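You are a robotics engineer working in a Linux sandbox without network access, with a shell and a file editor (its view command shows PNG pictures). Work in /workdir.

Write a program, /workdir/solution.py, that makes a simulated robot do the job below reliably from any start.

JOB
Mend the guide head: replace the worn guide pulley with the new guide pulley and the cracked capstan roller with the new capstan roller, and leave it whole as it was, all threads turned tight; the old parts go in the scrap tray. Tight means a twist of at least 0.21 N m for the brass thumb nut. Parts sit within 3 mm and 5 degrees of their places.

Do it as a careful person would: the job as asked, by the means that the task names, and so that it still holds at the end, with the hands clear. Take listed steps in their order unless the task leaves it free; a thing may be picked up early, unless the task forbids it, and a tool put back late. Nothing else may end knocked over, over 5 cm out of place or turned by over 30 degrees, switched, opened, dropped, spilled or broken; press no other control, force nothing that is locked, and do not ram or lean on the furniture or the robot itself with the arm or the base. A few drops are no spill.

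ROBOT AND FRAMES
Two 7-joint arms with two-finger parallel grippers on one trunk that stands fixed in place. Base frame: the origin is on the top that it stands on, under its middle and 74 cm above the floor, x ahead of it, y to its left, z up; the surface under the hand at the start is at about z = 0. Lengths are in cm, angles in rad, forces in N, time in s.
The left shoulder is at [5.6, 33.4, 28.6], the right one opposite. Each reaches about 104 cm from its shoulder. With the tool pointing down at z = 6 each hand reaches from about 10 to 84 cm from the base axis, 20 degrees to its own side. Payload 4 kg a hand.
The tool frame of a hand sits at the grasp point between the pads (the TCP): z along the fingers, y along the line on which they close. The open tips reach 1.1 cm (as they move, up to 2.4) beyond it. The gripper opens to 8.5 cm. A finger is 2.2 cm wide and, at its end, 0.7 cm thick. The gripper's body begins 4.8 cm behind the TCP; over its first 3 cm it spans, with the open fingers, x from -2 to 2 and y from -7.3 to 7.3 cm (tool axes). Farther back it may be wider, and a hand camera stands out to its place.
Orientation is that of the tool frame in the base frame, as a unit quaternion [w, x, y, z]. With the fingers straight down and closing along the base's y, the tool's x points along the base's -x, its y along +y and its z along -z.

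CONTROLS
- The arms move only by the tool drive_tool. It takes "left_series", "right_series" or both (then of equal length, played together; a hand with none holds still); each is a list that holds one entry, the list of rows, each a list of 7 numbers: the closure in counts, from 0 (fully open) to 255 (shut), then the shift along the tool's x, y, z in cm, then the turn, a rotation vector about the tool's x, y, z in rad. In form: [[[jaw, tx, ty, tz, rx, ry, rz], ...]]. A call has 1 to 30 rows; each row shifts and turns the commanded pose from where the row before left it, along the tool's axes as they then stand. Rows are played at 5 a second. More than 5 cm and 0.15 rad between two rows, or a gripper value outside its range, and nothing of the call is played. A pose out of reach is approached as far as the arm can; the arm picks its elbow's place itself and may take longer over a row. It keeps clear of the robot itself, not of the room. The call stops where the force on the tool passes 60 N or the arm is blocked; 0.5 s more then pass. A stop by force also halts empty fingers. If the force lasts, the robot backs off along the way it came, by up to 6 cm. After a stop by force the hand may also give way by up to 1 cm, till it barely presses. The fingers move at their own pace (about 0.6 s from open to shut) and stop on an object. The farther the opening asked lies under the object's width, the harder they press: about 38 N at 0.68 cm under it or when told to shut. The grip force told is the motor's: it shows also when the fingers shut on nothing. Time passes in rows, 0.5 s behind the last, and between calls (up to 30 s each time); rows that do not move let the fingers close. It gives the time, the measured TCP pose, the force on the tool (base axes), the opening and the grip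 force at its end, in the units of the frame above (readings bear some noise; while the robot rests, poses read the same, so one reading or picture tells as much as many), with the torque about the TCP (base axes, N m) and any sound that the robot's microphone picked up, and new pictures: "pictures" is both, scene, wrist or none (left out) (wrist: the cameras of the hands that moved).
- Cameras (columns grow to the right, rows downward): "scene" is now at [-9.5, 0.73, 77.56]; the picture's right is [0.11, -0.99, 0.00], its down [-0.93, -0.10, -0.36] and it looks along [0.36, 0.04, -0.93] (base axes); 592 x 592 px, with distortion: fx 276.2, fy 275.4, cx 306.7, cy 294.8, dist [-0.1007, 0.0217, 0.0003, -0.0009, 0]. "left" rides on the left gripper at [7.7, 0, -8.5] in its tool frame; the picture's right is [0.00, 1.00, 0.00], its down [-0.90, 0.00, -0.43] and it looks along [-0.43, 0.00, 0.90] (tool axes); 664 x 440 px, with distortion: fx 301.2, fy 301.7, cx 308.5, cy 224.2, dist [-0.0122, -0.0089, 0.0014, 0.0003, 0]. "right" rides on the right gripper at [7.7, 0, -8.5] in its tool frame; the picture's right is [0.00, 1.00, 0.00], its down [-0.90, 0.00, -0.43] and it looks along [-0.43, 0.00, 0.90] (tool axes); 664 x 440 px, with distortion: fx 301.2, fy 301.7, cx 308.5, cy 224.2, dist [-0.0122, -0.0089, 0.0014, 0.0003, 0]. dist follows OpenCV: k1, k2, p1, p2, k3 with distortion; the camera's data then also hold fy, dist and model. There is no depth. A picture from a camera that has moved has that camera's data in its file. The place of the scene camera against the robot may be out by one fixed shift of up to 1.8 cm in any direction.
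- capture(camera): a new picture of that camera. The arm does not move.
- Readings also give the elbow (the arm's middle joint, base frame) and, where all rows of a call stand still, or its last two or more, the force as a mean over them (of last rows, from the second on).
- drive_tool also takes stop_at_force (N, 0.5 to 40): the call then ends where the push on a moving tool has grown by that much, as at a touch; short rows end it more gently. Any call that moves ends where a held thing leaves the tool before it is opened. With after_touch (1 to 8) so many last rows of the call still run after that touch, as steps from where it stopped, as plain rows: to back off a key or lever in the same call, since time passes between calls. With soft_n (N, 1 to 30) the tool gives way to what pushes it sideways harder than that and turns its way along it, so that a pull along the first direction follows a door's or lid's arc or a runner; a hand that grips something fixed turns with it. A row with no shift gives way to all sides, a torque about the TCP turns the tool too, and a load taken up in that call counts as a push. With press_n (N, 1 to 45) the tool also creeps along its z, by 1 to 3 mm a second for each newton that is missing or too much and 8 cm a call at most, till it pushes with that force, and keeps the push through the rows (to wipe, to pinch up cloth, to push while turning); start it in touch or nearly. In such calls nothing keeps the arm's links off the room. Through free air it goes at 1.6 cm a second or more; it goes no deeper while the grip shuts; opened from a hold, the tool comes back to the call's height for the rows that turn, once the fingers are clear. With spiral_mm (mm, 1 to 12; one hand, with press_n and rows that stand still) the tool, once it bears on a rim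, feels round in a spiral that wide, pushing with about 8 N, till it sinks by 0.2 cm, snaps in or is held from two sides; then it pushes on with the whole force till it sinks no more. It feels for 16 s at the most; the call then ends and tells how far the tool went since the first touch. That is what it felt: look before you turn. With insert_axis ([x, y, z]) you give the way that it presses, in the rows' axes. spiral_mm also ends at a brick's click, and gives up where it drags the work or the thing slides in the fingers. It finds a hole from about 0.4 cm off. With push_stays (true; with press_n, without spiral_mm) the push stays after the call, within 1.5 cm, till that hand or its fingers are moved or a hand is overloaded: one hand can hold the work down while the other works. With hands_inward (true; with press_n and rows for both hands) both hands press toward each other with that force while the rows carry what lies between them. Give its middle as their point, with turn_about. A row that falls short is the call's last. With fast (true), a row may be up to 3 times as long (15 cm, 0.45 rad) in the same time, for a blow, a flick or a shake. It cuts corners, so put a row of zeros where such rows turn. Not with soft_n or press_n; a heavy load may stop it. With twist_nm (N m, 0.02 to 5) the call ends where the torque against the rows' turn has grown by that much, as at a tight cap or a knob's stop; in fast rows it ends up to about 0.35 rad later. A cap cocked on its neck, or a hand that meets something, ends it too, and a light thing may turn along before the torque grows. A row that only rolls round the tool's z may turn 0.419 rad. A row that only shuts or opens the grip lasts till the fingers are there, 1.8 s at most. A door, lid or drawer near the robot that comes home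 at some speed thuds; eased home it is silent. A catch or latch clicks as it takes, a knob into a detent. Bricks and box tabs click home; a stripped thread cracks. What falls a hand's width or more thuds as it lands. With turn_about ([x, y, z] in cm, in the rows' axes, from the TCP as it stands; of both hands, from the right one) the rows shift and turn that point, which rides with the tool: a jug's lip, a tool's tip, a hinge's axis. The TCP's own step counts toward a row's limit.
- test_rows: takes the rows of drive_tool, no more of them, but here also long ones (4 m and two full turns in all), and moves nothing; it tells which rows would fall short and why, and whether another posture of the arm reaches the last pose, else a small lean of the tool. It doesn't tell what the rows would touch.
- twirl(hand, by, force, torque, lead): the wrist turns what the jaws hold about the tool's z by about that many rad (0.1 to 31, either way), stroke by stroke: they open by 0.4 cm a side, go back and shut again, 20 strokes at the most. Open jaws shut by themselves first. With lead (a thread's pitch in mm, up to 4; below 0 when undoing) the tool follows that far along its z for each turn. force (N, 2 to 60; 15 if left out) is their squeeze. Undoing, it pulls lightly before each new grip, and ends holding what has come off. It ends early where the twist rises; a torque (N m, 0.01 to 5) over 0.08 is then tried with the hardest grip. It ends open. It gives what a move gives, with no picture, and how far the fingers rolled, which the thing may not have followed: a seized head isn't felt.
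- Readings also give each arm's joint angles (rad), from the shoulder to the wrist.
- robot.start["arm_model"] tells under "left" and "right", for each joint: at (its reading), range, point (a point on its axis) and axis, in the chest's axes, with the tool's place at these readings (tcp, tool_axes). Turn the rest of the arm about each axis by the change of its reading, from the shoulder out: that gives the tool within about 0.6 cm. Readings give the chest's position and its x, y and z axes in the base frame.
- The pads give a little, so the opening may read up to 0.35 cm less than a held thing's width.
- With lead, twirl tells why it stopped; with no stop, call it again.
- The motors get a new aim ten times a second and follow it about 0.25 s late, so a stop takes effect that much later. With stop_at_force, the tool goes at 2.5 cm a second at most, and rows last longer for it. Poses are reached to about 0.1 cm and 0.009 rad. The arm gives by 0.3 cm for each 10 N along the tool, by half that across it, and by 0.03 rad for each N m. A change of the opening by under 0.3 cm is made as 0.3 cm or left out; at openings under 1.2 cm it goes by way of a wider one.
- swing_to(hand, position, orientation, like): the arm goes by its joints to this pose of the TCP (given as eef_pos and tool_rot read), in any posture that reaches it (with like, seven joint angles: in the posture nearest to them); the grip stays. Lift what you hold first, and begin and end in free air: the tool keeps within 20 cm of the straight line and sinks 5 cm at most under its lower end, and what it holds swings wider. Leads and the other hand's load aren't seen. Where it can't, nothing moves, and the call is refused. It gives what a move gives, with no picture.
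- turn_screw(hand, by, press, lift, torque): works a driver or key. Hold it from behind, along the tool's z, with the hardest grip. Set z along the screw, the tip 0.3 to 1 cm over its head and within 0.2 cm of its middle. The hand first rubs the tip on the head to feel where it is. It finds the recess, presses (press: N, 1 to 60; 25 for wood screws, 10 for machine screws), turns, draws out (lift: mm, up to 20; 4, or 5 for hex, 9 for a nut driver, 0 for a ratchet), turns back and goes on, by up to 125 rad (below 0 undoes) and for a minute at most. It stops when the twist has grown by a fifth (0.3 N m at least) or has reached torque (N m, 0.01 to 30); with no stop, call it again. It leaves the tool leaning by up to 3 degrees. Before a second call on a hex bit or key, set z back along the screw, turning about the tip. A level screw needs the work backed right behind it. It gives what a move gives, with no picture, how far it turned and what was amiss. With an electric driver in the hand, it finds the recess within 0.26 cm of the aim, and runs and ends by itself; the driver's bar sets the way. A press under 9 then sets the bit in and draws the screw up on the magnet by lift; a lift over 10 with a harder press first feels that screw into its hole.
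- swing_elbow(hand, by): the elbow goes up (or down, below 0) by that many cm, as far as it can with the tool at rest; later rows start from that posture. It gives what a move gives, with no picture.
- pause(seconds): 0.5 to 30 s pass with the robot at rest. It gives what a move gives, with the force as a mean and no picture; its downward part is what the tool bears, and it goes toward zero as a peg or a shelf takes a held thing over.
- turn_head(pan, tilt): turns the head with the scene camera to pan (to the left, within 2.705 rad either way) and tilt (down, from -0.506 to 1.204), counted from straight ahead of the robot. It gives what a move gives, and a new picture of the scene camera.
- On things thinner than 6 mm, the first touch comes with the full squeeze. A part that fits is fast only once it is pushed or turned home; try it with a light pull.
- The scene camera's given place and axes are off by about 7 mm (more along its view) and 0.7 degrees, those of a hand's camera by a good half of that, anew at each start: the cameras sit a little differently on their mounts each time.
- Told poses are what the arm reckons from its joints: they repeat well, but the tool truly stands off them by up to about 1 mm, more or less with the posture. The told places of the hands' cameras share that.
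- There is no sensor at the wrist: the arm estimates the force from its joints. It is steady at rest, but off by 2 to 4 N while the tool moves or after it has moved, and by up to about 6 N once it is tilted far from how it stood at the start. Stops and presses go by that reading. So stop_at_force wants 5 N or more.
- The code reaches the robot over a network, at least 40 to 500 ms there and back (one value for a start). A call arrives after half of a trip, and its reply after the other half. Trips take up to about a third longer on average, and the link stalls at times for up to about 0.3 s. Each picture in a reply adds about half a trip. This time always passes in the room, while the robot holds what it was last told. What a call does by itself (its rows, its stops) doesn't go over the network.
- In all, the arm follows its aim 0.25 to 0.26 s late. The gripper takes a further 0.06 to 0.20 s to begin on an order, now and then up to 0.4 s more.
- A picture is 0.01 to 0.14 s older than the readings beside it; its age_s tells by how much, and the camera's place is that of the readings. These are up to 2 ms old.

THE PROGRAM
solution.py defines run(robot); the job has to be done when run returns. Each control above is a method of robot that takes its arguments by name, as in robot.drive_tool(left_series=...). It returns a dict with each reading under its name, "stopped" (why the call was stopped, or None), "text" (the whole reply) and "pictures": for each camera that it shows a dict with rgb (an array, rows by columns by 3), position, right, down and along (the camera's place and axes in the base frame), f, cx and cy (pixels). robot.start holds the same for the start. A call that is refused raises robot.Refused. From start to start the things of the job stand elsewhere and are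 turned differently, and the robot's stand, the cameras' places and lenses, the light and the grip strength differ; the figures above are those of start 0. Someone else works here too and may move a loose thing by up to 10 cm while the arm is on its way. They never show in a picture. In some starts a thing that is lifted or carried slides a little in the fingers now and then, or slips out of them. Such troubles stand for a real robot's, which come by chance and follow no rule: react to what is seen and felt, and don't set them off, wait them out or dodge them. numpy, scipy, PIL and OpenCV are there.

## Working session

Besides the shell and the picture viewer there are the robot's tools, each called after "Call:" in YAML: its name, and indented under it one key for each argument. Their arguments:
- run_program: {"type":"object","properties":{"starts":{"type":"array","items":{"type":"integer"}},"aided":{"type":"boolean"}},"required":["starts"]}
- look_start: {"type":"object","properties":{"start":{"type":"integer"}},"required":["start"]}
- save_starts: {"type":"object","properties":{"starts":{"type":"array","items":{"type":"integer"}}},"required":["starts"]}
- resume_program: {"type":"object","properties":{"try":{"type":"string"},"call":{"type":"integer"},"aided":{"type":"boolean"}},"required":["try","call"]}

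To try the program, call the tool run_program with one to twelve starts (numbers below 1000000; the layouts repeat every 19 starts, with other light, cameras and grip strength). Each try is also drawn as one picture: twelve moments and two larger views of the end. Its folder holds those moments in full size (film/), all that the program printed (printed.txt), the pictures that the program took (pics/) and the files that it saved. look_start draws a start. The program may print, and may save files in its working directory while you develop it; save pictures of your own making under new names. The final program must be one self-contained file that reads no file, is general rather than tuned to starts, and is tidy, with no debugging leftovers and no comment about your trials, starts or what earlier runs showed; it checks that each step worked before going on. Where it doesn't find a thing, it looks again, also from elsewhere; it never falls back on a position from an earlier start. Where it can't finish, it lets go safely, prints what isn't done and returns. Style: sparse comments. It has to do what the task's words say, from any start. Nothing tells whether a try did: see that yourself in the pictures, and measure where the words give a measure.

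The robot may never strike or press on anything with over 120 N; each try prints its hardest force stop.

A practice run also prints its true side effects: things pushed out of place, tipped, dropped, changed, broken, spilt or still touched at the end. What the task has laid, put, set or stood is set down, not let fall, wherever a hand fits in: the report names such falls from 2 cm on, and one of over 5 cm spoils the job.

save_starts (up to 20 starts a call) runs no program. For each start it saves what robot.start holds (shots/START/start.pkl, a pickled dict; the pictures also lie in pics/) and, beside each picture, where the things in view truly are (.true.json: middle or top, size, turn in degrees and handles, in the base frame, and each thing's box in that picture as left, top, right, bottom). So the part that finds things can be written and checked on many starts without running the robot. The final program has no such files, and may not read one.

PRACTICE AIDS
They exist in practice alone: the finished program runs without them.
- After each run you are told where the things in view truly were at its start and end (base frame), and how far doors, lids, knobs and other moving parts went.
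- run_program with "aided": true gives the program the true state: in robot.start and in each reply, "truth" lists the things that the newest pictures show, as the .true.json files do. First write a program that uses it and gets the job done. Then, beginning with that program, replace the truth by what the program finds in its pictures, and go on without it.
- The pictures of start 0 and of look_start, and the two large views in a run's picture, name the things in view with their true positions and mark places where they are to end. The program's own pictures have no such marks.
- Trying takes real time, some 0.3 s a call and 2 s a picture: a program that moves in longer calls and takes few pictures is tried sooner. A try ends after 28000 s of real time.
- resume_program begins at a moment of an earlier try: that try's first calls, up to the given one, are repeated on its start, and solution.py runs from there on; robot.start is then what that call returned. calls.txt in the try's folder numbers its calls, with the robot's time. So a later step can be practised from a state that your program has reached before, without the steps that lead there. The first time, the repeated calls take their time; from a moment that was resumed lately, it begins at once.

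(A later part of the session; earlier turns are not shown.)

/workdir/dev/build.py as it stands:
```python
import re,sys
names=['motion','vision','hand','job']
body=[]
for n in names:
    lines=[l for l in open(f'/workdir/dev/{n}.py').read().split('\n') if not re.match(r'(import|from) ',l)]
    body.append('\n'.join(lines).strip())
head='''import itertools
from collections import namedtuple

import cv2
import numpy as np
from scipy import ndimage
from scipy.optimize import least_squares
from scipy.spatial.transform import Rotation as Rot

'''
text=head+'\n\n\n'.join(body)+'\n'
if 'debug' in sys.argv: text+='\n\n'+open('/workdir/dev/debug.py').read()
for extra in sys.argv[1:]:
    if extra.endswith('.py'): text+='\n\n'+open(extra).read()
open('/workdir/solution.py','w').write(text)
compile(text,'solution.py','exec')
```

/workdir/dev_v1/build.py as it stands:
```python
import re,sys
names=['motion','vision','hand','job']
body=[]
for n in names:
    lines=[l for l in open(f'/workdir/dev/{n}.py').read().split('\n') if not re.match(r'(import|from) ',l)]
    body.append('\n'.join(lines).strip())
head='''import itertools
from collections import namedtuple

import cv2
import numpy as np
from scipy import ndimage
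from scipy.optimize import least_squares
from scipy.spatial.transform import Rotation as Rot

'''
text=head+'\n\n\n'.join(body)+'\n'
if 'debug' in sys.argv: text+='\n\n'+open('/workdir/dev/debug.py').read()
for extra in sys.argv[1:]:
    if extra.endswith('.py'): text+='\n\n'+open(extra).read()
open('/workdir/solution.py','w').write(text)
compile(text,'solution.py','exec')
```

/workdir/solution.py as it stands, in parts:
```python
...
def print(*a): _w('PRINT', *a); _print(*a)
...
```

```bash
        lean = 0.0 if radius < 66 else 20 * DEG * np.sign(np.cos(wrist))
        if not hand.held:
            hand.jaw = 0
        hand.travel(spot, hand.yaw_for(spot, wrist), lean)
        return hand.look()

    def survey(self):
        """Finds the guide head, the tray and the new parts, and calibrates the working hand's camera."""
        for hand in self.hands[::-1]:
            hand.park()
        for pan, tilt in ((0.0, 1.2), (0.5, 1.1), (-0.5, 1.1), (0.0, 0.9)):
            scene = self.overview(pan, tilt)
            image, points = scene.plan((30, 0), 45, NUT_SEAT, 0.25)
            bars = patches(blueness(image) > 0.2, points, (14, 26), (1.3, 4.5))
            for xy, turn, _ in sorted(bars, key=lambda bar: np.linalg.norm(bar[0] - (25, 0)))[:2]:
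                if self.confirm_plate(np.append(xy, turn)):
                    self.scene_fix = np.append(scene.told[1].T @ np.append(self.plate[:2] - xy, 0), np.zeros(3))
                    self.calibrate()
                    return self.map_table(scene.adjust(self.scene_fix))
        raise Trouble('the guide head was not found')

    def confirm_plate(self, guess):
        studs = placed(guess, [nut.seat for nut in self.nuts])
        self.worker = min(self.hands, key=lambda hand: np.sum(np.maximum(np.abs(hand.radius(studs) - 45) - 24, 0)))
        hand = self.use(self.worker)
        if abs(hand.wrist_for(guess, guess[2])) > np.pi / 2:
            guess[2] += np.pi
        for wrist in (hand.wrist_for(guess, guess[2]), 0.0, 2.0):
            self.plate = seek_plate(self.look_over(guess, 22, wrist), guess, 6)
            if self.plate is not None:
                return True
        hand.park()
        return False

    def end_view(self, end):
        """The two screws of one end of the plate, seen with the hand as it is turned for its work there."""
        self.hand.travel(placed(self.plate, (end * SCREWS[-1, 0] + 2.0, 0, CLOSE)), self.plate[2])
        view = self.hand.look()
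        return view, find_screws(view, self.plate, 1.2)

    def calibrate(self):
        hand, sightings, views = self.worker, [], []
        sweep = -np.sign(hand.wrist_for(self.plate, self.plate[2]))
        for wrist, height in ((-2.2, 14), (-2.2, 22), (0.0, 21), (1.1, 16), (2.2, 22)):
            views.append(self.look_over(self.plate, height, sweep * wrist))
            sightings += find_screws(views[-1], self.plate, 1.5)
        for end in (1, -1):
            view, screws = self.end_view(end)
            views.append(view)
            sightings += screws
        if len(sightings) < 12:
            raise Trouble('too few of the plate\'s screws were seen')
        self.plate, hand.fix, miss = fit_plate(sightings, self.plate, hand.fix, calibrate=True)
        if miss > 0.7:
            raise Trouble('the hand camera could not be calibrated')
        flanks = np.array([(x, y, 2.2) for x in (-0.6, 0, 0.6) for y in (-1.9, 1.9)])
        warmer = 0.0
        for view in views:
            ends = [placed(self.plate, part.seat + flanks) for part in (self.worn, self.sound)]
            if view.adjust(hand.fix).sees(np.vstack(ends)).all():
                warmer += np.median(warmth(view.colours(ends[0]))) - np.median(warmth(view.colours(ends[1])))
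        if warmer < 0:
            self.worn.seat, self.sound.seat = self.sound.seat, self.worn.seat
        self.pulley.seat = self.worn.seat

    def map_table(self, scene):
        """Places the tray and the new parts, and keeps all else that isn't bare table as fixed obstacles."""
        self.tray = self.seek_tray(scene, self.plate, 45)
        for offset in ((0, 22), (0, -22), (-15, 0)):
            if self.tray is None:
                self.tray = self.seek_tray(self.look_over(self.plate[:2] + offset, 30), self.plate, 40)
        if self.tray is None:
            raise Trouble('the scrap tray was not found')
        cell = 0.5
        image, points = scene.plan(self.plate, 55, 0, cell)
        foot, middle, top = (points + (scene.eye - points) * height / scene.eye[2] for height in (0, 3, 6))
        known = (self.plate_gap(top) < 0) | (self.plate_gap(foot) < 2.5)
        known |= (self.tray_gap(foot) < 2.5) | (self.tray_gap(middle) < 2.5)
        for part in (self.pulley, self.capstan):
            part.pos = next(iter(self.hints(scene, part)), None)
            for level in (foot, middle) if part.pos is not None else ():
                known |= box_gap(level, part.pos, 0, (0, 0), part.shape.radius) < 2.5
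        free = bare_table(image, np.linalg.norm(points[..., :2] - self.plate[:2], axis=-1) < 25, known)
        room = [ndimage.distance_transform_edt(~ndimage.binary_opening(~free, np.ones((size, size)))) * cell
                for size in (3, 15)]
        self.table = points[0, 0, :2], cell, np.array(room)

    def seek_tray(self, view, centre, reach):
        image, points = view.plan(centre, reach, 2.5, 0.25)
        found = patches(redness(image) > 0.45, points, (13, 22), (9, 17))
        if not found:
            return None
        xy, turn, _ = min(found, key=lambda patch: np.linalg.norm(patch[0] - centre[:2]))
        fit = fit_outline([view], np.append(xy, 0), turned(up(turn)), TRAY.outline, TRAY.tone, (1, 1, 0, 0, 0, 0.1))
        return np.append(fit.origin[:2], heading(fit.axes[:, 0]))

    def hints(self, view, part):
        """Where a picture shows something like a part, likeliest first."""
        shape = part.shape
        if shape is BAR:
            image, points = view.plan(self.plate, 48, 1.0, 0.2)
            found = [xy for xy, _, _ in patches(blueness(image) > 0.2, points, (8, 30), (0.8, 5))]
            return [np.append(xy, 0) for xy in sorted(found, key=lambda xy: np.linalg.norm(xy - self.plate[:2]))[:4]]
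        image, points = view.plan(self.plate, 55, shape.height, 0.3)
        lit = np.maximum(grey(image), 0.85)
        tone = np.minimum(lit, 1.2) - warmth(image) if part.colour == 'white' else np.minimum(brassiness(image), 0.4)
        radii, levels = ((1.4, 2.6), (1, 0)) if shape is NUT else ((1.1, shape.radius, shape.radius + 1.3), (None, 1, 0))
        found = []
        for point, score in peaks(view, likeness(tone, radii, levels, 0.3), points, 0.35, 60):
            colour = colour_name(view.colours(point + ring(0.5 if shape is NUT else 1.7, 0)[0]))
            around = np.log(view.colours(point + ring(shape.radius + 2.0, 0)[0]) + 0.05)
            on_table = np.mean((np.ptp(around, axis=1) < 0.1) & (grey(around) < 0.17))
            if colour == part.colour and not self.belongs_to_other(point, part, 2.5):
                found.append((score + on_table - 0.004 * np.linalg.norm(point[:2] - self.plate[:2]), point))
        return [np.append(point[:2], 0) for _, point in sorted(found, key=lambda entry: -entry[0])[:4]]

    def belongs_to_other(self, point, part, within=1.5):
        return any(np.linalg.norm(self.pose_of(other)[0][:2] - point[:2]) < within
                   for other in self.others(part) if other.colour == part.colour)

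    def spot(self, view, part, centre, reach):
        """Looks for a part that lies flat near a point, and notes its pose if it is there."""
        shape, found = part.shape, []
        for origin, axes, colour in sight(view, shape, centre, reach, self.floor_at(centre)):
            expected = part.pos is not None and np.linalg.norm(origin[:2] - part.pos[:2]) < 1.0
            if not (colour == part.colour or expected) or self.belongs_to_other(origin, part):
                continue
            ray = view.eye - origin - up(shape.height)
            origin += ray * (self.floor_at(origin) - origin[2]) / ray[2]
            if axes[:, 0] @ part.axes[:, 0] < 0:
                axes = axes * [-1, -1, 1]
            fit = fit_outline([view], origin, axes, shape.outline, shape.tone, (0.6, 0.6, 0, 0, 0, 0.05 * (shape is BAR)))
            if fit.agreement > 0.55:
                found.append(fit)
        if found:
            best = max(found, key=lambda fit: fit.agreement - 0.02 * np.linalg.norm(fit.origin[:2] - centre[:2]))
            part.pos, part.axes = best.origin, best.axes
        return bool(found)

    def study(self, part, point, reach):
        """Looks from three sides for a part that may lie anyhow near a point, and notes its pose if it is there."""
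        shape, facing = part.shape, turned(up(self.hand.attitude()[0]))
        views = [self.look_over(point + facing @ offset, 26 if shape is BAR else 16)
                 for offset in ((-3, 8, 0), (-3, -8, 0), (6, 0, 0))]
        if shape is BAR:
            poses = bar_poses(views, point)
        else:
            heaped = min(self.plate_gap(point), self.tray_gap(point)) < reach + 1
            taken = [middle_of(other.shape, *self.pose_of(other)) for other in self.others(part)]
            poses = disc_poses(views, shape, point, reach, np.arange(0, 5.3 if heaped else 1.1, 0.75), np.array(taken))
        spread = (0.5, 0.5, 0.5, 0.3, 0.3, 0.1 * (shape is BAR))
        fits = [fit_outline(views, origin, axes, shape.body, shape.tone, spread, axes, (5, 3, 2))
                for origin, axes in poses[:12]]
        fits = [fit for fit in fits if fit.agreement > 0.45 and fit.points > 100 and self.has_colour(views, part, fit)]
        if not fits:
            return False
        origin, axes, _, _ = max(fits, key=lambda fit: (fit.agreement - 0.35) * fit.points)
        if shape is not NUT and axes[2, 2] < 0:
            origin, axes = origin + axes[:, 2] * shape.height, axes * [1, -1, -1]
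        gap = origin[2] - hang_of(shape, axes) - self.floor_at(origin)
        part.fallen = tilt_of(axes) > (2.5 if shape is BAR else 8) * DEG or gap > 0.4
        part.pos, part.axes = origin - up(gap if gap < 0.4 else 0), axes
        if not part.fallen:
            part.pos[2], part.axes = self.floor_at(origin), turned(up(heading(axes[:, 0])))
        return True

    def has_colour(self, views, part, fit):
        inside = fit.origin + ring(0.7 * part.shape.radius, part.shape.height * 0.6)[0] @ fit.axes.T
        colour = colour_name(np.vstack([view.colours(inside) for view in views]))
        return part is self.bar or colour == part.colour or {colour, part.colour} == {'yellow', 'brown'}

    def find(self, part):
        """Looks where a loose part was last seen, then where the head camera suggests, then all over."""
        def places():
            if part.pos is not None:
                yield part.pos, 26 if part.fallen else LOOK
            self.hand.park()
            for point in self.hints(self.overview(), part)[:3]:
                yield point, LOOK
            for x, y in ((-12, 0), (-12, 20), (5, 20), (5, 0), (5, -22), (-12, -22)):
                yield self.plate + (x, y, 0), 28

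        studied = []
        for point, height in places():
            try:
                self.use(self.worker if self.worker.radius(point) < 75 else min(self.hands, key=lambda h: h.radius(point)))
                view = self.look_over(point, height)
                if not part.fallen and self.spot(view, part, point, 14):
                    return
                suspects = [(hint, 3) for hint in self.hints(view, part)[:2]] + [(point, 6)] * (point is part.pos)
                for suspect, reach in sorted(suspects, key=lambda entry: self.room_at(entry[0])[1] == 0):
                    if reach > 3 or all(np.linalg.norm(suspect - before) > 2 for before in studied):
                        studied.append(suspect)
                        if self.study(part, suspect, reach):
                            return
            except Trouble:
                self.hand.rise(LOOK)
        raise Trouble('it was not found')

    def measure_plate(self, part):
        """Takes the plate's pose anew from the screws nearest to a part's seat."""
        ends = (1, -1) if abs(part.seat[0]) < 1 else (np.sign(part.seat[0]),)
        for height in (22, 26, None):
            seen = [self.end_view(end)[1] for end in ends]
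            if min(map(len, seen)) >= 2:
                pose, _, miss = fit_plate(sum(seen, []), self.plate, self.hand.fix)
                if miss < 1.0:
                    self.plate = pose
                    return
            if height:
                pose = seek_plate(self.look_over(self.plate, height), self.plate, 12)
                self.plate = self.plate if pose is None else pose
        raise Trouble('the plate could not be measured')

    def inspect(self):
        """Measures how the held part sits in the fingers; its depth is kept unless it has clearly slid."""
        hand = self.hand
        view, shape = hand.look(), hand.held.shape
        offset, axes = hand.hold

        def fit(slide, depth):
            return fit_outline([view], hand.pos + hand.rot @ (offset + slide), hand.rot @ axes, shape.outline,
                               shape.tone, (0.4, 0.06, depth, 0.02, 0.1, 0.02 * (shape is BAR)), hand.rot)

        best = fit(0, 0.25)
        for slide in ((0.5, 0, 0), (-0.5, 0, 0), (0, 0, 0.6), (1, 0, 0), (-1, 0, 0), (0, 0, 1.2)):
            if best.agreement < 0.85:
                best = max(best._replace(points=1), fit(slide, 0.25)._replace(points=0),
                           key=lambda fit: fit.agreement + 0.03 * fit.points)
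        slide = hand.rot.T @ (best.origin - hand.pos) - offset
        if abs(slide[2]) < 0.15:
            best = fit(slide * [1, 1, 0], 0)
        if best.agreement > 0.5:
            hand.hold = hand.rot.T @ (best.origin - hand.pos), hand.rot.T @ best.axes
        return best.agreement > 0.5

    def check_seated(self, part):
        hand, seat, shape = self.hand, self.seat_of(part), part.shape
        hand.jaw = 0
        hand.travel(np.append(seat[:2], CLOSE + 2), hand.attitude()[0])
        fit = fit_outline([hand.look()], seat, turned(up(self.plate[2])), shape.outline, shape.tone,
                          (0.3, 0.3, 0, 0, 0, 0.02 * (shape is BAR)))
        return fit.agreement > 0.35 and np.linalg.norm(fit.origin - seat) < 0.3

    # ---- Taking and setting down

    def grip(self, part, origin, axes):
        hand, shape = self.hand, part.shape
        hand.set_jaws(SHUT)
        if abs(hand.width - span_of(shape, axes, hand.rot)) > 0.3:
            raise Trouble('the fingers did not close on it')
        offset = hand.rot.T @ (origin - hand.pos)
        offset[1] -= hand.rot[:, 1] @ (middle_of(shape, origin, axes) - hand.pos)
        hand.held, hand.hold, hand.span = part, (offset, hand.rot.T @ axes), hand.width

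    def release(self):
        hand, part = self.hand, self.hand.held
        offset, axes = hand.hold
        part.pos = hand.pos + hand.rot @ offset
        part.axes = turned(up(heading(hand.rot @ axes[:, 0])))
        hand.held = None
        hand.set_jaws(jaw_for(part.shape.width + 1.2))
        hand.rise()

    def bearing_of(self, part):
        """The yaw that grips of a loose part are counted from, and the turns from it that take it squarely."""
        if part is self.bar:
            return heading(part.axes[:, 0]), (0, 180)
        if abs(part.axes[2, 2]) > np.cos(12 * DEG):
            return self.plate[2], range(-180, 180, 15)
        return heading(part.axes[:, 2]), (0, 180, 90, -90) if abs(part.axes[2, 2]) < 0.25 else (0, 180)

    def grips(self, part):
        """The ways to take a loose part, best first: with room round the fingers, and fit to lay it flat."""
        shape, options = part.shape, []
        bearing, turns = self.bearing_of(part)
        for lean, turn in itertools.product(LEANS, turns):
            yaw = bearing + turn * DEG
            rot = tool_axes(yaw, lean)
            point = grasp_point(shape, part.pos, part.axes, rot)
            effort = 1.6 * abs(lean) + 0.002 * abs(turn) + resting_leans(shape, rot.T @ part.axes)[0][0]
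            for hand, slack in itertools.product(self.hands, (2.0, 1.0)):
                if 24.3 < hand.radius(point - 31 * rot[:, 2]) < 70 and abs(hand.wrist_for(point, yaw)) < 2.7:
                    opening = span_of(shape, part.axes, rot) + slack
                    balls = hand_balls(opening)
                    room = self.clearance(point + balls[:, :3] @ rot.T, balls[:, 3], part)
                    cost = effort + 2.5 * (hand is not self.worker) + 1.5 * (2 - slack) \
                        + 8 * max(0.2 - room, 0) + 2 * max(1.0 - room, 0) + 0.2 * max(2.5 - room, 0)
                    options.append(Grip(cost, room, hand, turn * DEG, lean, opening))
        return sorted(options, key=lambda grip: grip.cost)

    def grasp_pose(self, part, grip):
        yaw = self.bearing_of(part)[0] + grip.turn
        rot = tool_axes(yaw, grip.lean)
        return grasp_point(part.shape, part.pos, part.axes, rot), rot, yaw

    def choose_grip(self, part):
        """The best of the grips that an arm can follow all the way down."""
        for grip in self.grips(part)[:40]:
            point, _, yaw = self.grasp_pose(part, grip)
            if grip.hand.reaches(grip.hand.route(point, yaw, grip.lean, CLOSE)):
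                if grip.hand is self.hand or self.use(grip.hand).reaches(grip.hand.route(point, yaw, grip.lean, CLOSE)):
                    return grip
        raise Trouble('no hand reaches it')

    def grasp(self, part, grip):
        """Goes down on a loose part, following it with the camera, and lifts it."""
        hand, shape = self.use(grip.hand), part.shape
        hand.jaw = jaw_for(grip.opening)

        def look_again(allowed):
            before = part.pos
            if not part.fallen and (not self.spot(hand.look(), part, before, 3)
                                    or np.linalg.norm(part.pos - before) > allowed):
                raise Trouble('it has been moved')
            return self.grasp_pose(part, grip)

        point, rot, yaw = self.grasp_pose(part, grip)
        hand.travel(point + up(7), yaw, grip.lean, CLOSE)
        point, rot, yaw = look_again(1.5)
        hand.shift(point + up(5 if part.fallen else shape.height + 0.8), rot)
        point, rot, yaw = look_again(0.5)
        hand.trim()
        if hand.feel(point, 0.4, 8) and hand.feel(point, 0.3, 8):
            if not part.fallen or hand.pos[2] > point[2] + 1.0:
                raise Trouble('the fingers met something on the way down')
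            hand.shift(hand.pos + up(0.2))
        look_again(0.4)
        self.grip(part, part.pos, part.axes)
        if part.fallen and hand.feel(hand.aim + up(3), 0.4, 12):
            self.release()
            raise Trouble('it is wedged')
        hand.rise()

    def pick_up(self, part):
        """Takes a loose part the right way up; one that lies otherwise is first laid flat."""
        for _ in range(5):
            self.find(part)
            self.grasp(part, self.choose_grip(part))
            if not part.fallen:
                return
            self.put_aside()
        raise Trouble('it could not be laid flat')

    def lift_off(self, part, lean=0.0):
        """Takes a roller or the bar off the guide head."""
        hand = self.use(self.worker)
        hand.jaw = jaw_for(part.shape.width + 1.8)
        self.measure_plate(part)
        seat, axes = self.pose_of(part)
        point = grasp_point(part.shape, seat, axes, tool_axes(self.plate[2], lean))
        self.descend_to(point, self.plate[2], lean, part.shape.height + 0.8)
        self.grip(part, seat, axes)
        top = hand.aim + up((STUD_TOP if part is self.bar else PIN_TOP) - seat[2] + 0.4)
        part.mounted = False
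        if hand.feel(top, 0.4, 10) and hand.feel(top, 0.3, 12):
            hand.feel(point)
            self.release()
            part.mounted = True
            raise Trouble('it does not come off')
        hand.rise()

    def descend_to(self, point, yaw, lean, clear):
        hand = self.hand
        hand.travel(point + up(clear + 0.8), yaw, lean)
        hand.shift(point + up(clear), tool_axes(yaw, lean))
        hand.trim()
        if hand.feel(point, 0.4, 8) and hand.feel(point, 0.3, 8):
            raise Trouble('the fingers met something on the way down')

    def free_spots(self, part, near, leans):
        """Places on the table for a part, as (spot, yaw, lean), best first."""
        shape, hand, options = part.shape, self.hand, []
        spots = grid(self.plate, 33, 0, 1.5).reshape(-1, 3)
        spots = spots[(np.abs(self.worker.radius(spots) - 47) < 17) & (self.tray_gap(spots) > 0) & (spots[:, 0] > 9)
                      & np.all([arm.radius(spots) > 20 for arm in self.hands], axis=0)]
        body = [(x, 0, shape.grip - 0.5, shape.radius) for x in np.linspace(-1, 1, 9) * shape.half[0]]
        balls, points = np.vstack([hand_balls(shape.width + 2), body]), spots + up(shape.grip)
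        for (effort, lean), turn in itertools.product(leans, range(-180, 180, 30)):
            yaw = self.plate[2] + turn * DEG
            rot = tool_axes(yaw, lean)
            room = self.clearance(points[:, None] + balls[:, :3] @ rot.T, balls[:, 3], part)
            cost = effort + 0.04 * np.linalg.norm(spots[:, :2] - near[:2], axis=1) + 0.005 * abs(turn) \
                + 2 * np.maximum(1.5 - room, 0) + 0.4 * np.maximum(4 - room, 0)
            cost += 10 * (np.abs(hand.radius(points - 31 * rot[:, 2]) - 46) > 20)
            cost += [10 * (abs(hand.wrist_for(spot, yaw)) > 2.4) for spot in spots]
            options.append((cost.min(), spots[np.argmin(cost)], yaw, lean))
        return [option[1:] for option in sorted(options, key=lambda option: option[0])]

    def check_room(self, part):
        """Looks that the best place for a part is empty still, and notes what lies there if it isn't."""
        for _ in range(4):
            spot, yaw, _ = self.free_spots(part, self.seat_of(part), [(0, 0)])[0]
            image, points = self.look_over(spot, LOOK + 2, self.hand.wrist_for(spot, yaw)).plan(spot, 14, 0, 0.4)
            inside = box_gap(points, spot, yaw, part.shape.half, part.shape.radius) < 1.0
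            taken = inside & ~bare_table(image, inside)
            if taken.sum() < 12:
                break
            self.clutter.append(points[taken].mean(0)[:2])

    def put_aside(self):
        hand, part = self.hand, self.hand.held
        for spot, yaw, lean in self.free_spots(part, hand.pos, resting_leans(part.shape, hand.hold[1])[:3])[:20]:
            if hand.reaches(hand.route(spot - tool_axes(yaw, lean) @ hand.hold[0], yaw, lean)):
                return self.set_down(spot, yaw, lean)
        raise Trouble('there is no place for it within reach')

    def set_down(self, spot, yaw, lean):
        """Lowers the held part till it rests at a spot, lets go, and looks that it lies there."""
        hand, part, shape = self.hand, self.hand.held, self.hand.held.shape
        rot, height = tool_axes(yaw, lean), CARRY + (3 if part.fallen else 0)
        hand.travel(np.append((spot - rot @ hand.hold[0])[:2], height), yaw, lean, height)
        if not part.fallen:
            self.inspect()
        elif part is self.bar and hand.span < 1.5:
            rot = rot @ turned([38 * DEG, 0, 0])
            hand.shift(hand.aim, rot)
        offset, axes = hand.hold
        rest = spot - rot @ offset + up(hang_of(shape, rot @ axes))
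        rest[2] = max(rest[2], spot[2] + tip_reach(hand.span) * np.cos(lean) + 1.1 * abs(np.sin(lean)))
        hand.trim()
        if hand.feel(rest + up(1.0), 0.5, 8) and hand.feel(rest + up(1.0), 0.2) and hand.pos[2] > rest[2] + 1.4:
            self.clutter.append(spot[:2])
            raise Trouble('something lies where it was to go')
        hand.feel(rest - up(0.6 if part.fallen else 0.2))
        self.release()
        part.pos[2] = spot[2]
        hand.jaw = 0
        hand.rise(CLOSE + (6 if part is self.bar else 1))
        part.fallen = part.fallen or not self.spot(hand.look(), part, part.pos, 3)

    def take(self, part, lean=0.0):
        if self.hand.held is part:
            return
        if not part.mounted:
            self.pick_up(part)
        elif part.shape is NUT:
            self.unscrew(part)
        else:
            self.lift_off(part, lean)

    def can_work(self):
        hand = self.hand
        return hand is self.worker and not (hand.held and (hand.held.fallen or abs(hand.attitude()[1]) > 10 * DEG))

    def bring_over(self, part, height, yaw):
        """Brings a part, held squarely and level, to just over a height on its seat's axis.
        Gives the TCP's height over its foot."""
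        if self.hand.held and not self.can_work():
            self.put_aside()
        hand, shape = self.use(self.worker), part.shape
        self.measure_plate(part)
        for attempt in range(4):
            self.take(part)
            if self.can_work():
                hand.travel(np.append(self.seat_of(part)[:2], CARRY + 0.5), yaw)
                seen = self.inspect()
                offset, axes = hand.hold
                rot = tool_axes(yaw)
                rot = turned(np.cross(rot @ axes[:, 2], up(1))) @ rot
                if (seen or attempt) and abs(offset[0]) < (0.7 if shape is NUT else 1.0) \
                        and abs(offset[2] - shape.grip) < 0.6 and tilt_of(tool_axes(yaw) @ axes) < 9 * DEG:
                    break
            self.put_aside()
        else:
            raise Trouble('it does not sit squarely in the fingers')
        if shape is BAR:
            rot = turned(up(wrap(2 * (self.plate[2] - heading(rot @ axes[:, 0]))) / 2)) @ rot
        point = np.append(self.seat_of(part)[:2], height) - rot @ offset
        for above in (1.8, 1.2, 0.8, 0.4):
            hand.shift(point + up(above), rot)
        return point[2] - height

    # ---- The thumb nuts

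    def rewind(self, point, way):
        """Opens the jaws round a nut and rolls the wrist back for the next stroke."""
        hand = self.hand
        hand.held = None
        hand.jaw = jaw_for(NUT.width + 1.1)
        if hand.drive(hand.still() + hand.roll(-way * STROKE / 2 - hand.sense * hand.wrist)):
            raise Trouble('the wrist was stopped')
        hand.trim(0.7)
        hand.follow(hand.line(point, tool_axes(hand.attitude()[0])))

    def is_caught(self):
        """A light pull on the held nut: tells whether the thread holds it."""
        hand = self.hand
        hand.drive(hand.still(3))
        start, before = hand.aim.copy(), hand.force[2]
        caught = hand.feel(start + up(0.6), 0.1)
        hand.drive(hand.still(3))
        self.log('pull', caught, hand.force[2] - before, hand.pos[2] - start[2])
        caught = caught or hand.force[2] - before < -5
        if caught:
            hand.follow(hand.line(np.append(hand.aim[:2], start[2])))
        return caught

    def unscrew(self, nut):
        hand = self.use(self.worker)
        hand.jaw = jaw_for(NUT.width + 1.8)
        self.measure_plate(nut)
        seat = self.seat_of(nut)
        self.descend_to(seat + up(NUT.grip), hand.yaw_for(seat, -hand.sense * STROKE / 2), 0.0, 2.3)
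        turned_by = 0.0
        for _ in range(14):
            hand.jaw = SHUT
            if hand.drive(hand.still() + hand.roll(STROKE, STROKE * LEAD)) or abs(hand.width - NUT.width) > 0.3:
                raise Trouble('the fingers lost the nut')
            turned_by += STROKE
            self.log('undo', turned_by / 2 / np.pi, hand.pos - seat, hand.width, hand.force, hand.wrist)
            if turned_by * LEAD > THREAD_TOP - NUT_SEAT + 0.04:
                hand.held, hand.hold, hand.span = nut, (up(NUT.grip), hand.rot.T), hand.width
                nut.mounted = False
                if not self.is_caught():
                    return hand.rise()
                nut.mounted = True
            self.rewind(seat + up(NUT.grip + min(turned_by * LEAD, THREAD_TOP - NUT_SEAT)), 1)
        raise Trouble('it does not come off its stud')

    def start_thread(self, nut):
        """Sets the nut on its stud and turns it till the thread holds it."""
        hand = self.worker
        height = self.bring_over(nut, STUD_TOP, hand.yaw_for(self.seat_of(nut), hand.sense * FIRST_STROKE / 2))
        seat = self.seat_of(nut)
        touched = hand.feel(np.append(hand.aim[:2], THREAD_TOP + height - 0.5), 0.12)
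        self.log('touch', touched, hand.pos[2] - height, hand.pos + hand.rot @ hand.hold[0] - seat, hand.force)
        if not touched:
            raise Trouble('it did not meet its stud')
        hand.drive(hand.orbit(-FIRST_STROKE, hand.pos + hand.rot @ hand.hold[0]), press_n=5)
        self.log('first', hand.pos[2] - height, hand.pos + hand.rot @ hand.hold[0] - seat, hand.force, hand.reply['stopped'])
        if not self.is_caught():
            raise Trouble('the thread did not catch')
        hand.held, nut.mounted = None, True

    def tighten(self, nut):
        hand, seat = self.hand, self.seat_of(nut)
        turned_by, snug = FIRST_STROKE, 0
        for _ in range(18):
            foot = max(THREAD_TOP - turned_by * LEAD, NUT_SEAT)
            self.rewind(np.append(seat[:2], foot + NUT.grip), -1)
            hand.drive(hand.still(3))
            start, slack = hand.wrist, hand.moment[2]
            hand.jaw = SHUT
            if snug:
                hand.drive(hand.still() + hand.roll(-35 * DEG, per_row=0.1) + hand.still(5))
                twist = hand.moment[2] - slack
                self.log('snug', twist, hand.moment, hand.width, hand.reply['text'][-100:])
                snug = snug + 1 if twist > 0.2 else 0
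                if snug > 2:
                    hand.set_jaws(jaw_for(NUT.width + 1.4))
                    return hand.rise()
            else:
                sink = min(STROKE * LEAD, foot - NUT_SEAT)
                stopped = hand.drive(hand.still() + hand.roll(-STROKE, -sink), twist_nm=TIGHT)
                snug = int(bool(stopped) or turned_by * LEAD > THREAD_TOP - NUT_SEAT + 0.03)
            turned_by += abs(hand.wrist - start)
            self.log('turn', turned_by / 2 / np.pi, hand.pos - seat, hand.width, hand.force, hand.moment[2] - slack, hand.reply['stopped'])
            if abs(hand.width - NUT.width) > 0.3:
                raise Trouble('the fingers lost the nut')
        raise Trouble('it does not come tight')

    # ---- The steps of the job

    def set_aside(self, part):
        if part.mounted:
            self.use(self.worker)
            self.check_room(part)
        elif not self.hand.held:
            self.find(part)
            ends = part.pos + np.outer((-1, 0, 1), part.axes[:, 0]) * part.shape.half[0]
            if not part.fallen and min(*self.plate_gap(ends), *self.tray_gap(ends)) > part.shape.radius + 1:
                return
        self.take(part)
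        self.put_aside()
        if part.fallen:
            raise Trouble('it is not seen where it was put')

    def plan_scrap(self, part):
        """A free place in the tray, with the yaw and the least lean that reach it."""
        hand = self.hand
        spots = placed(self.tray, [(x, y, TRAY_FLOOR) for x in (-2.7, 2.7) for y in (-2.2, 2.2)])
        others = [other.pos for other in self.others(part) if not other.mounted and self.tray_gap(other.pos) < 0]
        spot = max(spots, key=lambda spot: min((np.linalg.norm(spot - pos) for pos in others), default=-hand.radius(spot)))
        yaw = min((self.tray[2] + turn for turn in (-np.pi / 2, np.pi / 2)), key=lambda yaw: abs(hand.wrist_for(spot, yaw)))
        for lean in np.array([0, 12, -12, 22, -22, 30, -30]) * DEG:
            rot = tool_axes(yaw, lean)
            point = grasp_point(part.shape, spot, np.eye(3), rot)
            if 26 < hand.radius(point - 31 * rot[:, 2]) < 69 and hand.reaches(hand.route(point, yaw, lean)):
                return spot, yaw, lean
        raise Trouble('the tray is out of reach')

    def locate_tray(self):
        for height in (LOOK + 2, 30):
            pose = self.seek_tray(self.look_over(self.tray, height), self.tray, 24)
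            if pose is not None:
                self.tray = pose
                return
        raise Trouble('the scrap tray was not found')

    def in_tray(self, part):
        middle = middle_of(part.shape, part.pos, part.axes)
        return self.tray_gap(middle) < -1.0 and middle[2] < TRAY.height + 1

    def scrap(self, part):
        if not self.hand.held:
            self.use(self.worker)
        self.locate_tray()
        if not part.mounted and not self.hand.held:
            self.find(part)
            if self.in_tray(part) and (part.fallen or max((grip.room for grip in self.grips(part)), default=0) < 0.4):
                return
        self.take(part, self.plan_scrap(part)[2] if part.mounted else 0.0)
        self.set_down(*self.plan_scrap(part))
        if part.fallen:
            self.find(part)
        self.locate_tray()
        if not self.in_tray(part):
            raise Trouble('it does not lie in the tray')

    def mount(self, part):
        """Slides a roller onto its pin, or the bar onto the studs."""
        mouth = STUD_TOP if part is self.bar else PIN_TOP
        height = self.bring_over(part, mouth, self.plate[2])
        hand, seat = self.hand, self.seat_of(part)
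        self.log('hover', hand.pos + hand.rot @ hand.hold[0] - seat)

        def push(force):
            hand.feel(np.append(hand.aim[:2], seat[2] + height - 0.5), force=force)
            self.log('push', hand.pos[2] - height - seat[2], hand.force, hand.reply['stopped'])
            return hand.pos[2] - height - seat[2]

        left = push(6)
        if left > mouth - seat[2] - 0.4 and part is not self.bar:
            hand.drive(hand.still(3), press_n=8, spiral_mm=4)
            left = hand.pos[2] - height - seat[2]
        if 0.25 < left < mouth - seat[2] - 0.4:
            push(12)
        self.inspect()
        offset, axes = hand.hold
        self.log('seated', hand.pos + hand.rot @ offset - seat, tilt_of(hand.rot @ axes) / DEG)
        if abs((hand.pos + hand.rot @ offset)[2] - seat[2]) > 0.35 \
                or tilt_of(hand.rot @ axes) > (2 if part is self.bar else 5) * DEG:
            raise Trouble('it did not go home')
        self.release()
        part.mounted = self.check_seated(part)
        part.fallen = not part.mounted
        if part.fallen:
            raise Trouble('it is not seen on its seat')

    def screw_on(self, nut):
        if not nut.mounted:
            self.start_thread(nut)
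        self.tighten(nut)
        if not self.check_seated(nut):
            raise Trouble('it is not seen on its seat')

    def recover(self):
        """Brings the hand up, with its part if it still has it."""
        hand, part = self.hand, self.hand.held
        if part and hand.width < hand.span - 0.6:
            part.pos, part.fallen, hand.held = np.append(hand.pos[:2], 0), True, None
        if not hand.held:
            hand.set_jaws(min(hand.jaw, jaw_for(hand.width + 1.2)))
        hand.rise()

    def persist(self, step, *parts, tries=8):
        for attempt in range(tries):
            try:
                if attempt:
                    self.recover()
                return step(*parts)
            except (Trouble, self.robot.Refused) as trouble:
                print(f'{step.__name__} {" ".join(part.name for part in parts)}: {trouble}')
        raise Trouble('it kept going wrong')

    def log(self, *what):
        pass

    def steps(self):
        return [('find the guide head, the tray and the new parts', self.survey),
                *[('take off a thumb nut', self.set_aside, nut) for nut in self.nuts],
                ('take off the bridge bar', self.set_aside, self.bar),
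                ('scrap the worn guide pulley', self.scrap, self.worn),
                ('scrap the cracked capstan roller', self.scrap, self.cracked),
                ('fit the new capstan roller', self.mount, self.capstan),
                ('fit the new guide pulley', self.mount, self.pulley),
                ('refit the bridge bar', self.mount, self.bar),
                *[('screw a thumb nut tight', self.screw_on, nut) for nut in self.nuts]]

    def withdraw(self):
        self.recover()
        if self.hand.held:
            self.put_aside()
        self.hand.park()

    def run(self):
        todo = self.steps()
        try:
            while todo:
                self.log('STEP', todo[0][0])
                self.persist(*todo[0][1:])
                todo.pop(0)
        except Trouble:
            print('Not done: ' + '; '.join(step[0] for step in todo))
        try:
            self.persist(self.withdraw, tries=3)
        except Trouble:
            print('The hand could not be withdrawn.')
        if not todo:
            print('The guide head is mended.')


def run(robot):
    Job(robot).run()
E
cat > dev/debug.py <<'E'
# ---- development hooks
import pickle as _pk, traceback as _tb, time as _time, copy as _copy, os as _os
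np.set_printoptions(precision=2, suppress=True, linewidth=220)
_F = open('log.txt', 'w'); _REC = []; _STATES = {}
RESUME = None
_TRUE = {'new guide pulley': 'guide pulley', 'sound guide pulley': 'guide pulley', 'new capstan roller': 'capstan roller'}
def _w(*a):
    _F.write(' '.join(f'{x:.2f}' if isinstance(x, (float, np.floating)) else str(x) for x in a) + '\n'); _F.flush()
class _Robot:
    def __init__(s, r): s.r = r; s.start = r.start; s.Refused = r.Refused; s.n = 0; s.t = 0; s.truth = r.start.get('truth') or []; s.pics = []
    def __getattr__(s, name):
        def call(**kw):
            s.n += 1
            out = getattr(s.r, name)(**kw)
            s.t = out.get('t', s.t); s.truth = out.get('truth') or s.truth
            for cam, p in (out.get('pictures') or {}).items(): s.pics.append((s.n, cam))
            extra = [l for l in out['text'].split('\n') if l and not l.startswith(('t:', 'left', 'right', 'chest', 'head'))]
            if name == 'drive_tool' and extra and not (len(extra) == 1 and 'changed by as much' in extra[0]): _w('   #', s.n, s.t, ' | '.join(extra)[:260])
            return out
        return call
_PK = ('mounted', 'seat', 'pos', 'axes', 'fallen'); _HK = ('fix', 'hold', 'span', 'jaw', 'aim', 'aim_rot', 'pos', 'rot', 'width', 'force', 'moment', 'wrist', 'shoulder', 'sense')
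class _Job(Job):
    done = -1
    def log(s, *a):
        if a[0] == 'STEP': s.done += 1
        if a[0] in ('STEP', 'RECOVER'): s.save()
        _w(f'[{s.robot.n} {s.robot.t:.0f}s]', *a)
    def save(s):
        _STATES[s.robot.n] = _copy.deepcopy(dict(done=s.done, parts=[{k: v for k, v in vars(p).items() if k != 'shape'} for p in s.parts], hands=[{k: getattr(h, k) for k in _HK} for h in s.hands],
            held=[s.parts.index(h.held) if h.held else None for h in s.hands], hand=s.hands.index(s.hand), worker=s.hands.index(s.worker),
            job={k: v for k, v in vars(s).items() if k in ('plate', 'tray', 'scene_fix', 'clutter')}))
        _pk.dump((_STATES, s.table), open('states.pkl', 'wb'))
    def restore(s, folder, n):
        states, s.table = _pk.load(open(f'/workdir/runs/{folder}/states.pkl', 'rb')); st = states[n]
        for p, d in zip(s.parts, st['parts']): vars(p).update(d)
        for h, d, held in zip(s.hands, st['hands'], st['held']): vars(h).update(d); h.held = None if held is None else s.parts[held]
        s.hand, s.worker = s.hands[st['hand']], s.hands[st['worker']]; vars(s).update(st['job']); s.robot.n = n; s.first = st['done']; s.done = s.first - 1
    first = 0
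    def steps(s): return Job.steps(s)[s.first:]
    def true(s, part, origin, axes=np.eye(3)):
        c = [t for t in s.robot.truth if t['name'] == _TRUE.get(part.name, part.name) and 'centre' in t]
        if not c: return ''
        mid = middle_of(part.shape, origin, axes)
        t = min(c, key=lambda t: np.linalg.norm(np.array(t['centre']) - mid))
        return f"err {mid - t['centre']} tilt {t['tilt']} yaw {t['yaw']}"
    def rec(s, what, part, **kw):
        h = s.hand
        _REC.append(_copy.deepcopy(dict(what=what, name=part and part.name, n=s.robot.n, pic=len(s.robot.pics), side=h.side, pos=h.pos, rot=h.rot, fix=h.fix, width=h.width, hold=h.hold, plate=s.plate, tray=s.tray, truth=s.robot.truth, **kw)))
        _pk.dump(_REC, open('rec.pkl', 'wb'))
    def spot(s, view, part, centre, reach):
        ok = Job.spot(s, view, part, centre, reach)
        s.log('spot', part.name, ok, 'from z', s.hand.pos[2], *([part.pos, 'q', _Q[-1], s.true(part, part.pos)] if ok else [centre])); s.rec('spot', part, centre=centre, reach=reach, ok=ok, found=part.pos, axes=part.axes); return ok
    def study(s, part, point, reach):
        k = len(_Q); t = _time.time(); taken = [middle_of(o.shape, *s.pose_of(o)) for o in s.others(part)]; ok = Job.study(s, part, point, reach)
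        s.log('study', part.name, point, reach, ok, 'q', max(_Q[k:], default=0), *([middle_of(part.shape, part.pos, part.axes), part.axes[:, 2], 'fallen', part.fallen, s.true(part, part.pos, part.axes)] if ok else [s.true(part, point)]))
        s.rec('study', part, centre=point, reach=reach, ok=ok, found=part.pos, axes=part.axes, taken=taken); return ok
    def inspect(s):
        before = s.hand.hold; ok = Job.inspect(s); h = s.hand; o, a = h.hold
        s.log('inspect', ok, o, 'was', before[0], 'tilt', a[:2, 2] / DEG, 'q', _Q[-1], 'w', h.width, s.true(h.held, h.pos + h.rot @ o, h.rot @ a)); s.rec('inspect', h.held, before=before); return ok
    def measure_plate(s, part):
        b = s.plate.copy(); Job.measure_plate(s, part); s.log('plate', s.plate[:2], s.plate[2] / DEG, 'seat moved', (s.seat_of(part) - placed(b, part.seat))[:2])
    def survey(s):
        Job.survey(s); s.log('survey', s.plate, s.tray, s.worker.fix[:3], s.worker.fix[3:] / DEG, 'worn', s.seat_of(s.worn), s.pulley.pos, s.capstan.pos)
    def choose_grip(s, part):
        r = Job.choose_grip(s, part); s.log('grip', r.hand.side, 'turn', r.turn / DEG, 'lean', r.lean / DEG, 'open', r.opening, 'room', r.room, 'cost', r.cost); return r
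    def set_down(s, spot, yaw, lean):
        s.log('set_down', spot, yaw / DEG, 'lean', lean / DEG, s.clutter); Job.set_down(s, spot, yaw, lean)
    def check_seated(s, part):
        ok = Job.check_seated(s, part); s.log('check', part.name, ok, 'q', _Q[-1], s.true(part, s.seat_of(part))); s.rec('check', part); return ok
    def recover(s):
        s.log('RECOVER'); Job.recover(s)
_Q = [0]
_fit = fit_outline
def fit_outline(*a, **k):
    r = _fit(*a, **k); _Q.append(r[2]); return r
_print = print
def print(*a): _w('PRINT', *a); _print(*a)
def _make(robot):
    if RESUME: robot.start.setdefault('arm_model', _pk.load(open('/workdir/shots/0/start.pkl', 'rb'))['arm_model'])
    job = _Job(_Robot(robot))
    if RESUME: job.restore(*RESUME)
    return job
def run(robot):
    job = _make(robot)
    if RESUME: Job.recover(job)
    job.run()
E
python3 dev/build.py debug && python3 -m pyflakes solution.py 2>&1 | head; ls shots/0; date
```

```text
python3.13: No module named pyflakes
pics
start.pkl
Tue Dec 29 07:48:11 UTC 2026
```

```bash
cd /workdir; wc -l dev/*.py solution.py; python3 dev/build.py debug; tail -5 solution.py; ls runs | tail -4
cat > dev/lint.py <<'E'
import ast,builtins,sys
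src=open('/workdir/solution.py').read(); tree=ast.parse(src)
defined=set(dir(builtins)); used={}; attrs=set(); 
for n in ast.walk(tree):
    if isinstance(n,(ast.FunctionDef,ast.ClassDef)): defined.add(n.name)
    elif isinstance(n,ast.arg): defined.add(n.arg)
    elif isinstance(n,ast.alias): defined.add((n.asname or n.name).split('.')[0])
    elif isinstance(n,ast.ExceptHandler) and n.name: defined.add(n.name)
    elif isinstance(n,ast.Name):
        if isinstance(n.ctx,ast.Store): defined.add(n.id)
        else: used.setdefault(n.id,n.lineno)
    elif isinstance(n,ast.Attribute): attrs.add(n.attr)
print('undefined',{k:v for k,v in used.items() if k not in defined})
funcs={n.name for n in ast.walk(tree) if isinstance(n,ast.FunctionDef)}
stored={n.attr for n in ast.walk(tree) if isinstance(n,ast.Attribute) and isinstance(n.ctx,ast.Store)}
print('unknown attrs',{(n.attr,n.lineno) for n in ast.walk(tree) if isinstance(n,ast.Attribute) and isinstance(n.value,ast.Name) and n.value.id in('self','hand','part','view') and n.attr not in funcs|stored})
tops={t.id for n in tree.body if isinstance(n,ast.Assign) for x in n.targets for t in ast.walk(x) if isinstance(t,ast.Name)}
print('unused',[f for f in funcs|tops if f not in used and f not in attrs and not f.startswith('__') and f!='run'])
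print('long',[i+1 for i,l in enumerate(src.split('\n')) if len(l)>120][:30])
E
python3 dev/lint.py
```

```text
    22 dev/build.py
    26 dev/data.py
    86 dev/debug.py
    27 dev/geo.py
   155 dev/hand.py
   865 dev/job.py
    57 dev/lib0.py
    72 dev/lib1.py
    10 dev/mont.py
    37 dev/motion.py
   431 dev/vision.py
  1575 solution.py
  3363 total
    return job
def run(robot):
    job = _make(robot)
    if RESUME: Job.recover(job)
    job.run()
016_start20
016_start23
017_start20
017_start23
undefined {}
unknown attrs set()
unused ['_PK']
long [220, 395, 879, 904, 958, 1303, 1330, 1356, 1357, 1495, 1499, 1506, 1507, 1510, 1518, 1519, 1525, 1526, 1537, 1541, 1543, 1544, 1548, 1550, 1552, 1554, 1558]
```

Call:
run_program:
  starts: [20,23]
  aided: true

```text
start 20: the program ran to its end; ended at 626 s after 393 calls; force stops 0; side effects: none; picture: runs/018_start20/film.png
truly, at the start (base frame, cm): guide pulley middle [30.5, 15.8, 2.3], turned -90.0 degrees; capstan roller middle [28.2, -24.4, 1.1], turned -176.0 degrees; guide pulley middle [16.7, -15.9, 1.1], turned 55.0 degrees; bridge bar middle [30.5, 10.0, 4.1], turned -90.0 degrees; brass thumb nut middle [30.5, 20.0, 5.3], turned -90.0 degrees; brass thumb nut middle [30.5, 0.0, 5.3], turned -90.0 degrees; worn guide pulley middle [30.5, 4.2, 2.3], turned -90.0 degrees; cracked capstan roller middle [30.5, 10.0, 2.3], turned -90.0 degrees; scrap tray top [31.0, 34.0, 0.4], turned -90.0 degrees; leaflet middle [60.5, 2.3, 13.3], turned -78.0 degrees; guide head plate middle [30.5, 10.0, 2.7], turned -90.0 degrees; clamp knob middle [34.0, 56.5, 1.0], turned 0.0 degrees; scrap tray middle [31.0, 34.0, 1.8], turned -90.0 degrees; unpolished connector middle [24.0, 52.1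, 3.6], turned -90.0 degrees; unpolished connector middle [24.0, 55.3, 3.6], turned -90.0 degrees; unpolished connector middle [24.0, 58.5, 3.6], turned -90.0 degrees
truly, at the end (base frame, cm): guide pulley middle [30.6, 15.6, 2.3], turned -90.0 degrees; capstan roller middle [30.6, 9.8, 2.3], turned 154.0 degrees; guide pulley middle [30.6, 4.0, 2.3], turned 87.0 degrees; bridge bar middle [41.0, -8.3, 0.5], turned -90.0 degrees; brass thumb nut middle [16.9, 15.7, 0.8], turned -6.0 degrees; brass thumb nut middle [25.9, -8.0, 0.8], turned -14.0 degrees; worn guide pulley middle [28.3, 31.7, 1.5], turned -90.0 degrees; cracked capstan roller middle [33.6, 36.1, 1.5], turned -90.0 degrees; scrap tray top [31.0, 34.0, 0.4], turned -90.0 degrees; unpolished connector middle [24.0, 61.7, 3.6], turned -90.0 degrees; unpolished connector middle [24.0, 58.5, 3.6], turned -90.0 degrees; unpolished connector middle [24.0, 64.9, 3.6], turned -90.0 degrees; unpolished connector middle [24.0, 55.3, 3.6], turned -90.0 degrees; unpolished connector middle [24.0, 52.1, 3.6], turned -90.0 degrees; clamp knob middle [34.0, 56.5, 1.0], turned 0.0 degrees; brass collar middle [34.0, 65.5, 0.6], turned 0.0 degrees
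mount new guide pulley: it slipped out of the fingers
mount bridge bar: it has been moved
mount bridge bar: it has been moved
mount bridge bar: it has been moved
mount bridge bar: it has been moved
mount bridge bar: it has been moved
mount bridge bar: it has been moved
mount bridge bar: it has been moved
mount bridge bar: it has been moved
Not done: refit the bridge bar; screw a thumb nut tight; screw a thumb nut tight

start 23: the program ran to its end; ended at 974 s after 499 calls; force stops 0; side effects: none; picture: runs/018_start23/film.png
truly, at the start (base frame, cm): guide pulley middle [25.5, 20.8, 2.3], turned -90.0 degrees; capstan roller middle [27.7, -3.4, 1.1], turned 33.0 degrees; guide pulley middle [13.4, 6.1, 1.1], turned 121.0 degrees; bridge bar middle [25.5, 15.0, 4.1], turned -90.0 degrees; brass thumb nut middle [25.5, 25.0, 5.3], turned -90.0 degrees; brass thumb nut middle [25.5, 5.0, 5.3], turned -90.0 degrees; worn guide pulley middle [25.5, 9.2, 2.3], turned -90.0 degrees; cracked capstan roller middle [25.5, 15.0, 2.3], turned -90.0 degrees; scrap tray top [26.0, 39.0, 0.4], turned -90.0 degrees; guide head plate middle [25.5, 15.0, 2.7], turned -90.0 degrees; leaflet middle [55.0, 24.3, 13.3], turned -82.0 degrees; clamp knob middle [29.0, 61.5, 1.0], turned 0.0 degrees; scrap tray middle [26.0, 39.0, 1.8], turned -90.0 degrees; brass collar middle [29.0, 70.5, 0.6], turned 0.0 degrees; leaflet middle [51.9, 85.0, 13.3], turned -90.0 degrees; unpolished connector middle [19.0, 69.9, 3.6], turned -90.0 degrees
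truly, at the end (base frame, cm): guide pulley middle [25.5, 20.6, 2.3], turned -90.0 degrees; capstan roller middle [25.5, 14.8, 2.3], turned 33.0 degrees; guide pulley middle [25.6, 9.0, 2.3], turned 151.0 degrees; bridge bar middle [39.0, -9.4, 0.5], turned -120.0 degrees; brass thumb nut middle [36.0, 17.9, 0.8], turned 78.0 degrees; brass thumb nut middle [37.5, 1.4, 0.8], turned -24.0 degrees; worn guide pulley middle [23.3, 37.1, 1.5], turned -90.0 degrees; cracked capstan roller middle [28.6, 41.4, 1.5], turned -90.0 degrees; scrap tray top [26.0, 39.0, 0.4], turned -90.0 degrees; clamp knob middle [29.0, 61.5, 1.0], turned 0.0 degrees; brass collar middle [29.0, 70.5, 0.6], turned 0.0 degrees; scrap tray middle [26.0, 39.0, 1.8], turned -90.0 degrees; leaflet middle [51.9, 85.0, 13.3], turned -90.0 degrees
set_aside bridge bar: it is not seen where it was put
set_aside bridge bar: it was not found
mount bridge bar: it has been moved
mount bridge bar: it has been moved
mount bridge bar: it has been moved
mount bridge bar: it has been moved
mount bridge bar: it has been moved
mount bridge bar: it has been moved
mount bridge bar: it has been moved
mount bridge bar: it has been moved
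Not done: refit the bridge bar; screw a thumb nut tight; screw a thumb nut tight
```

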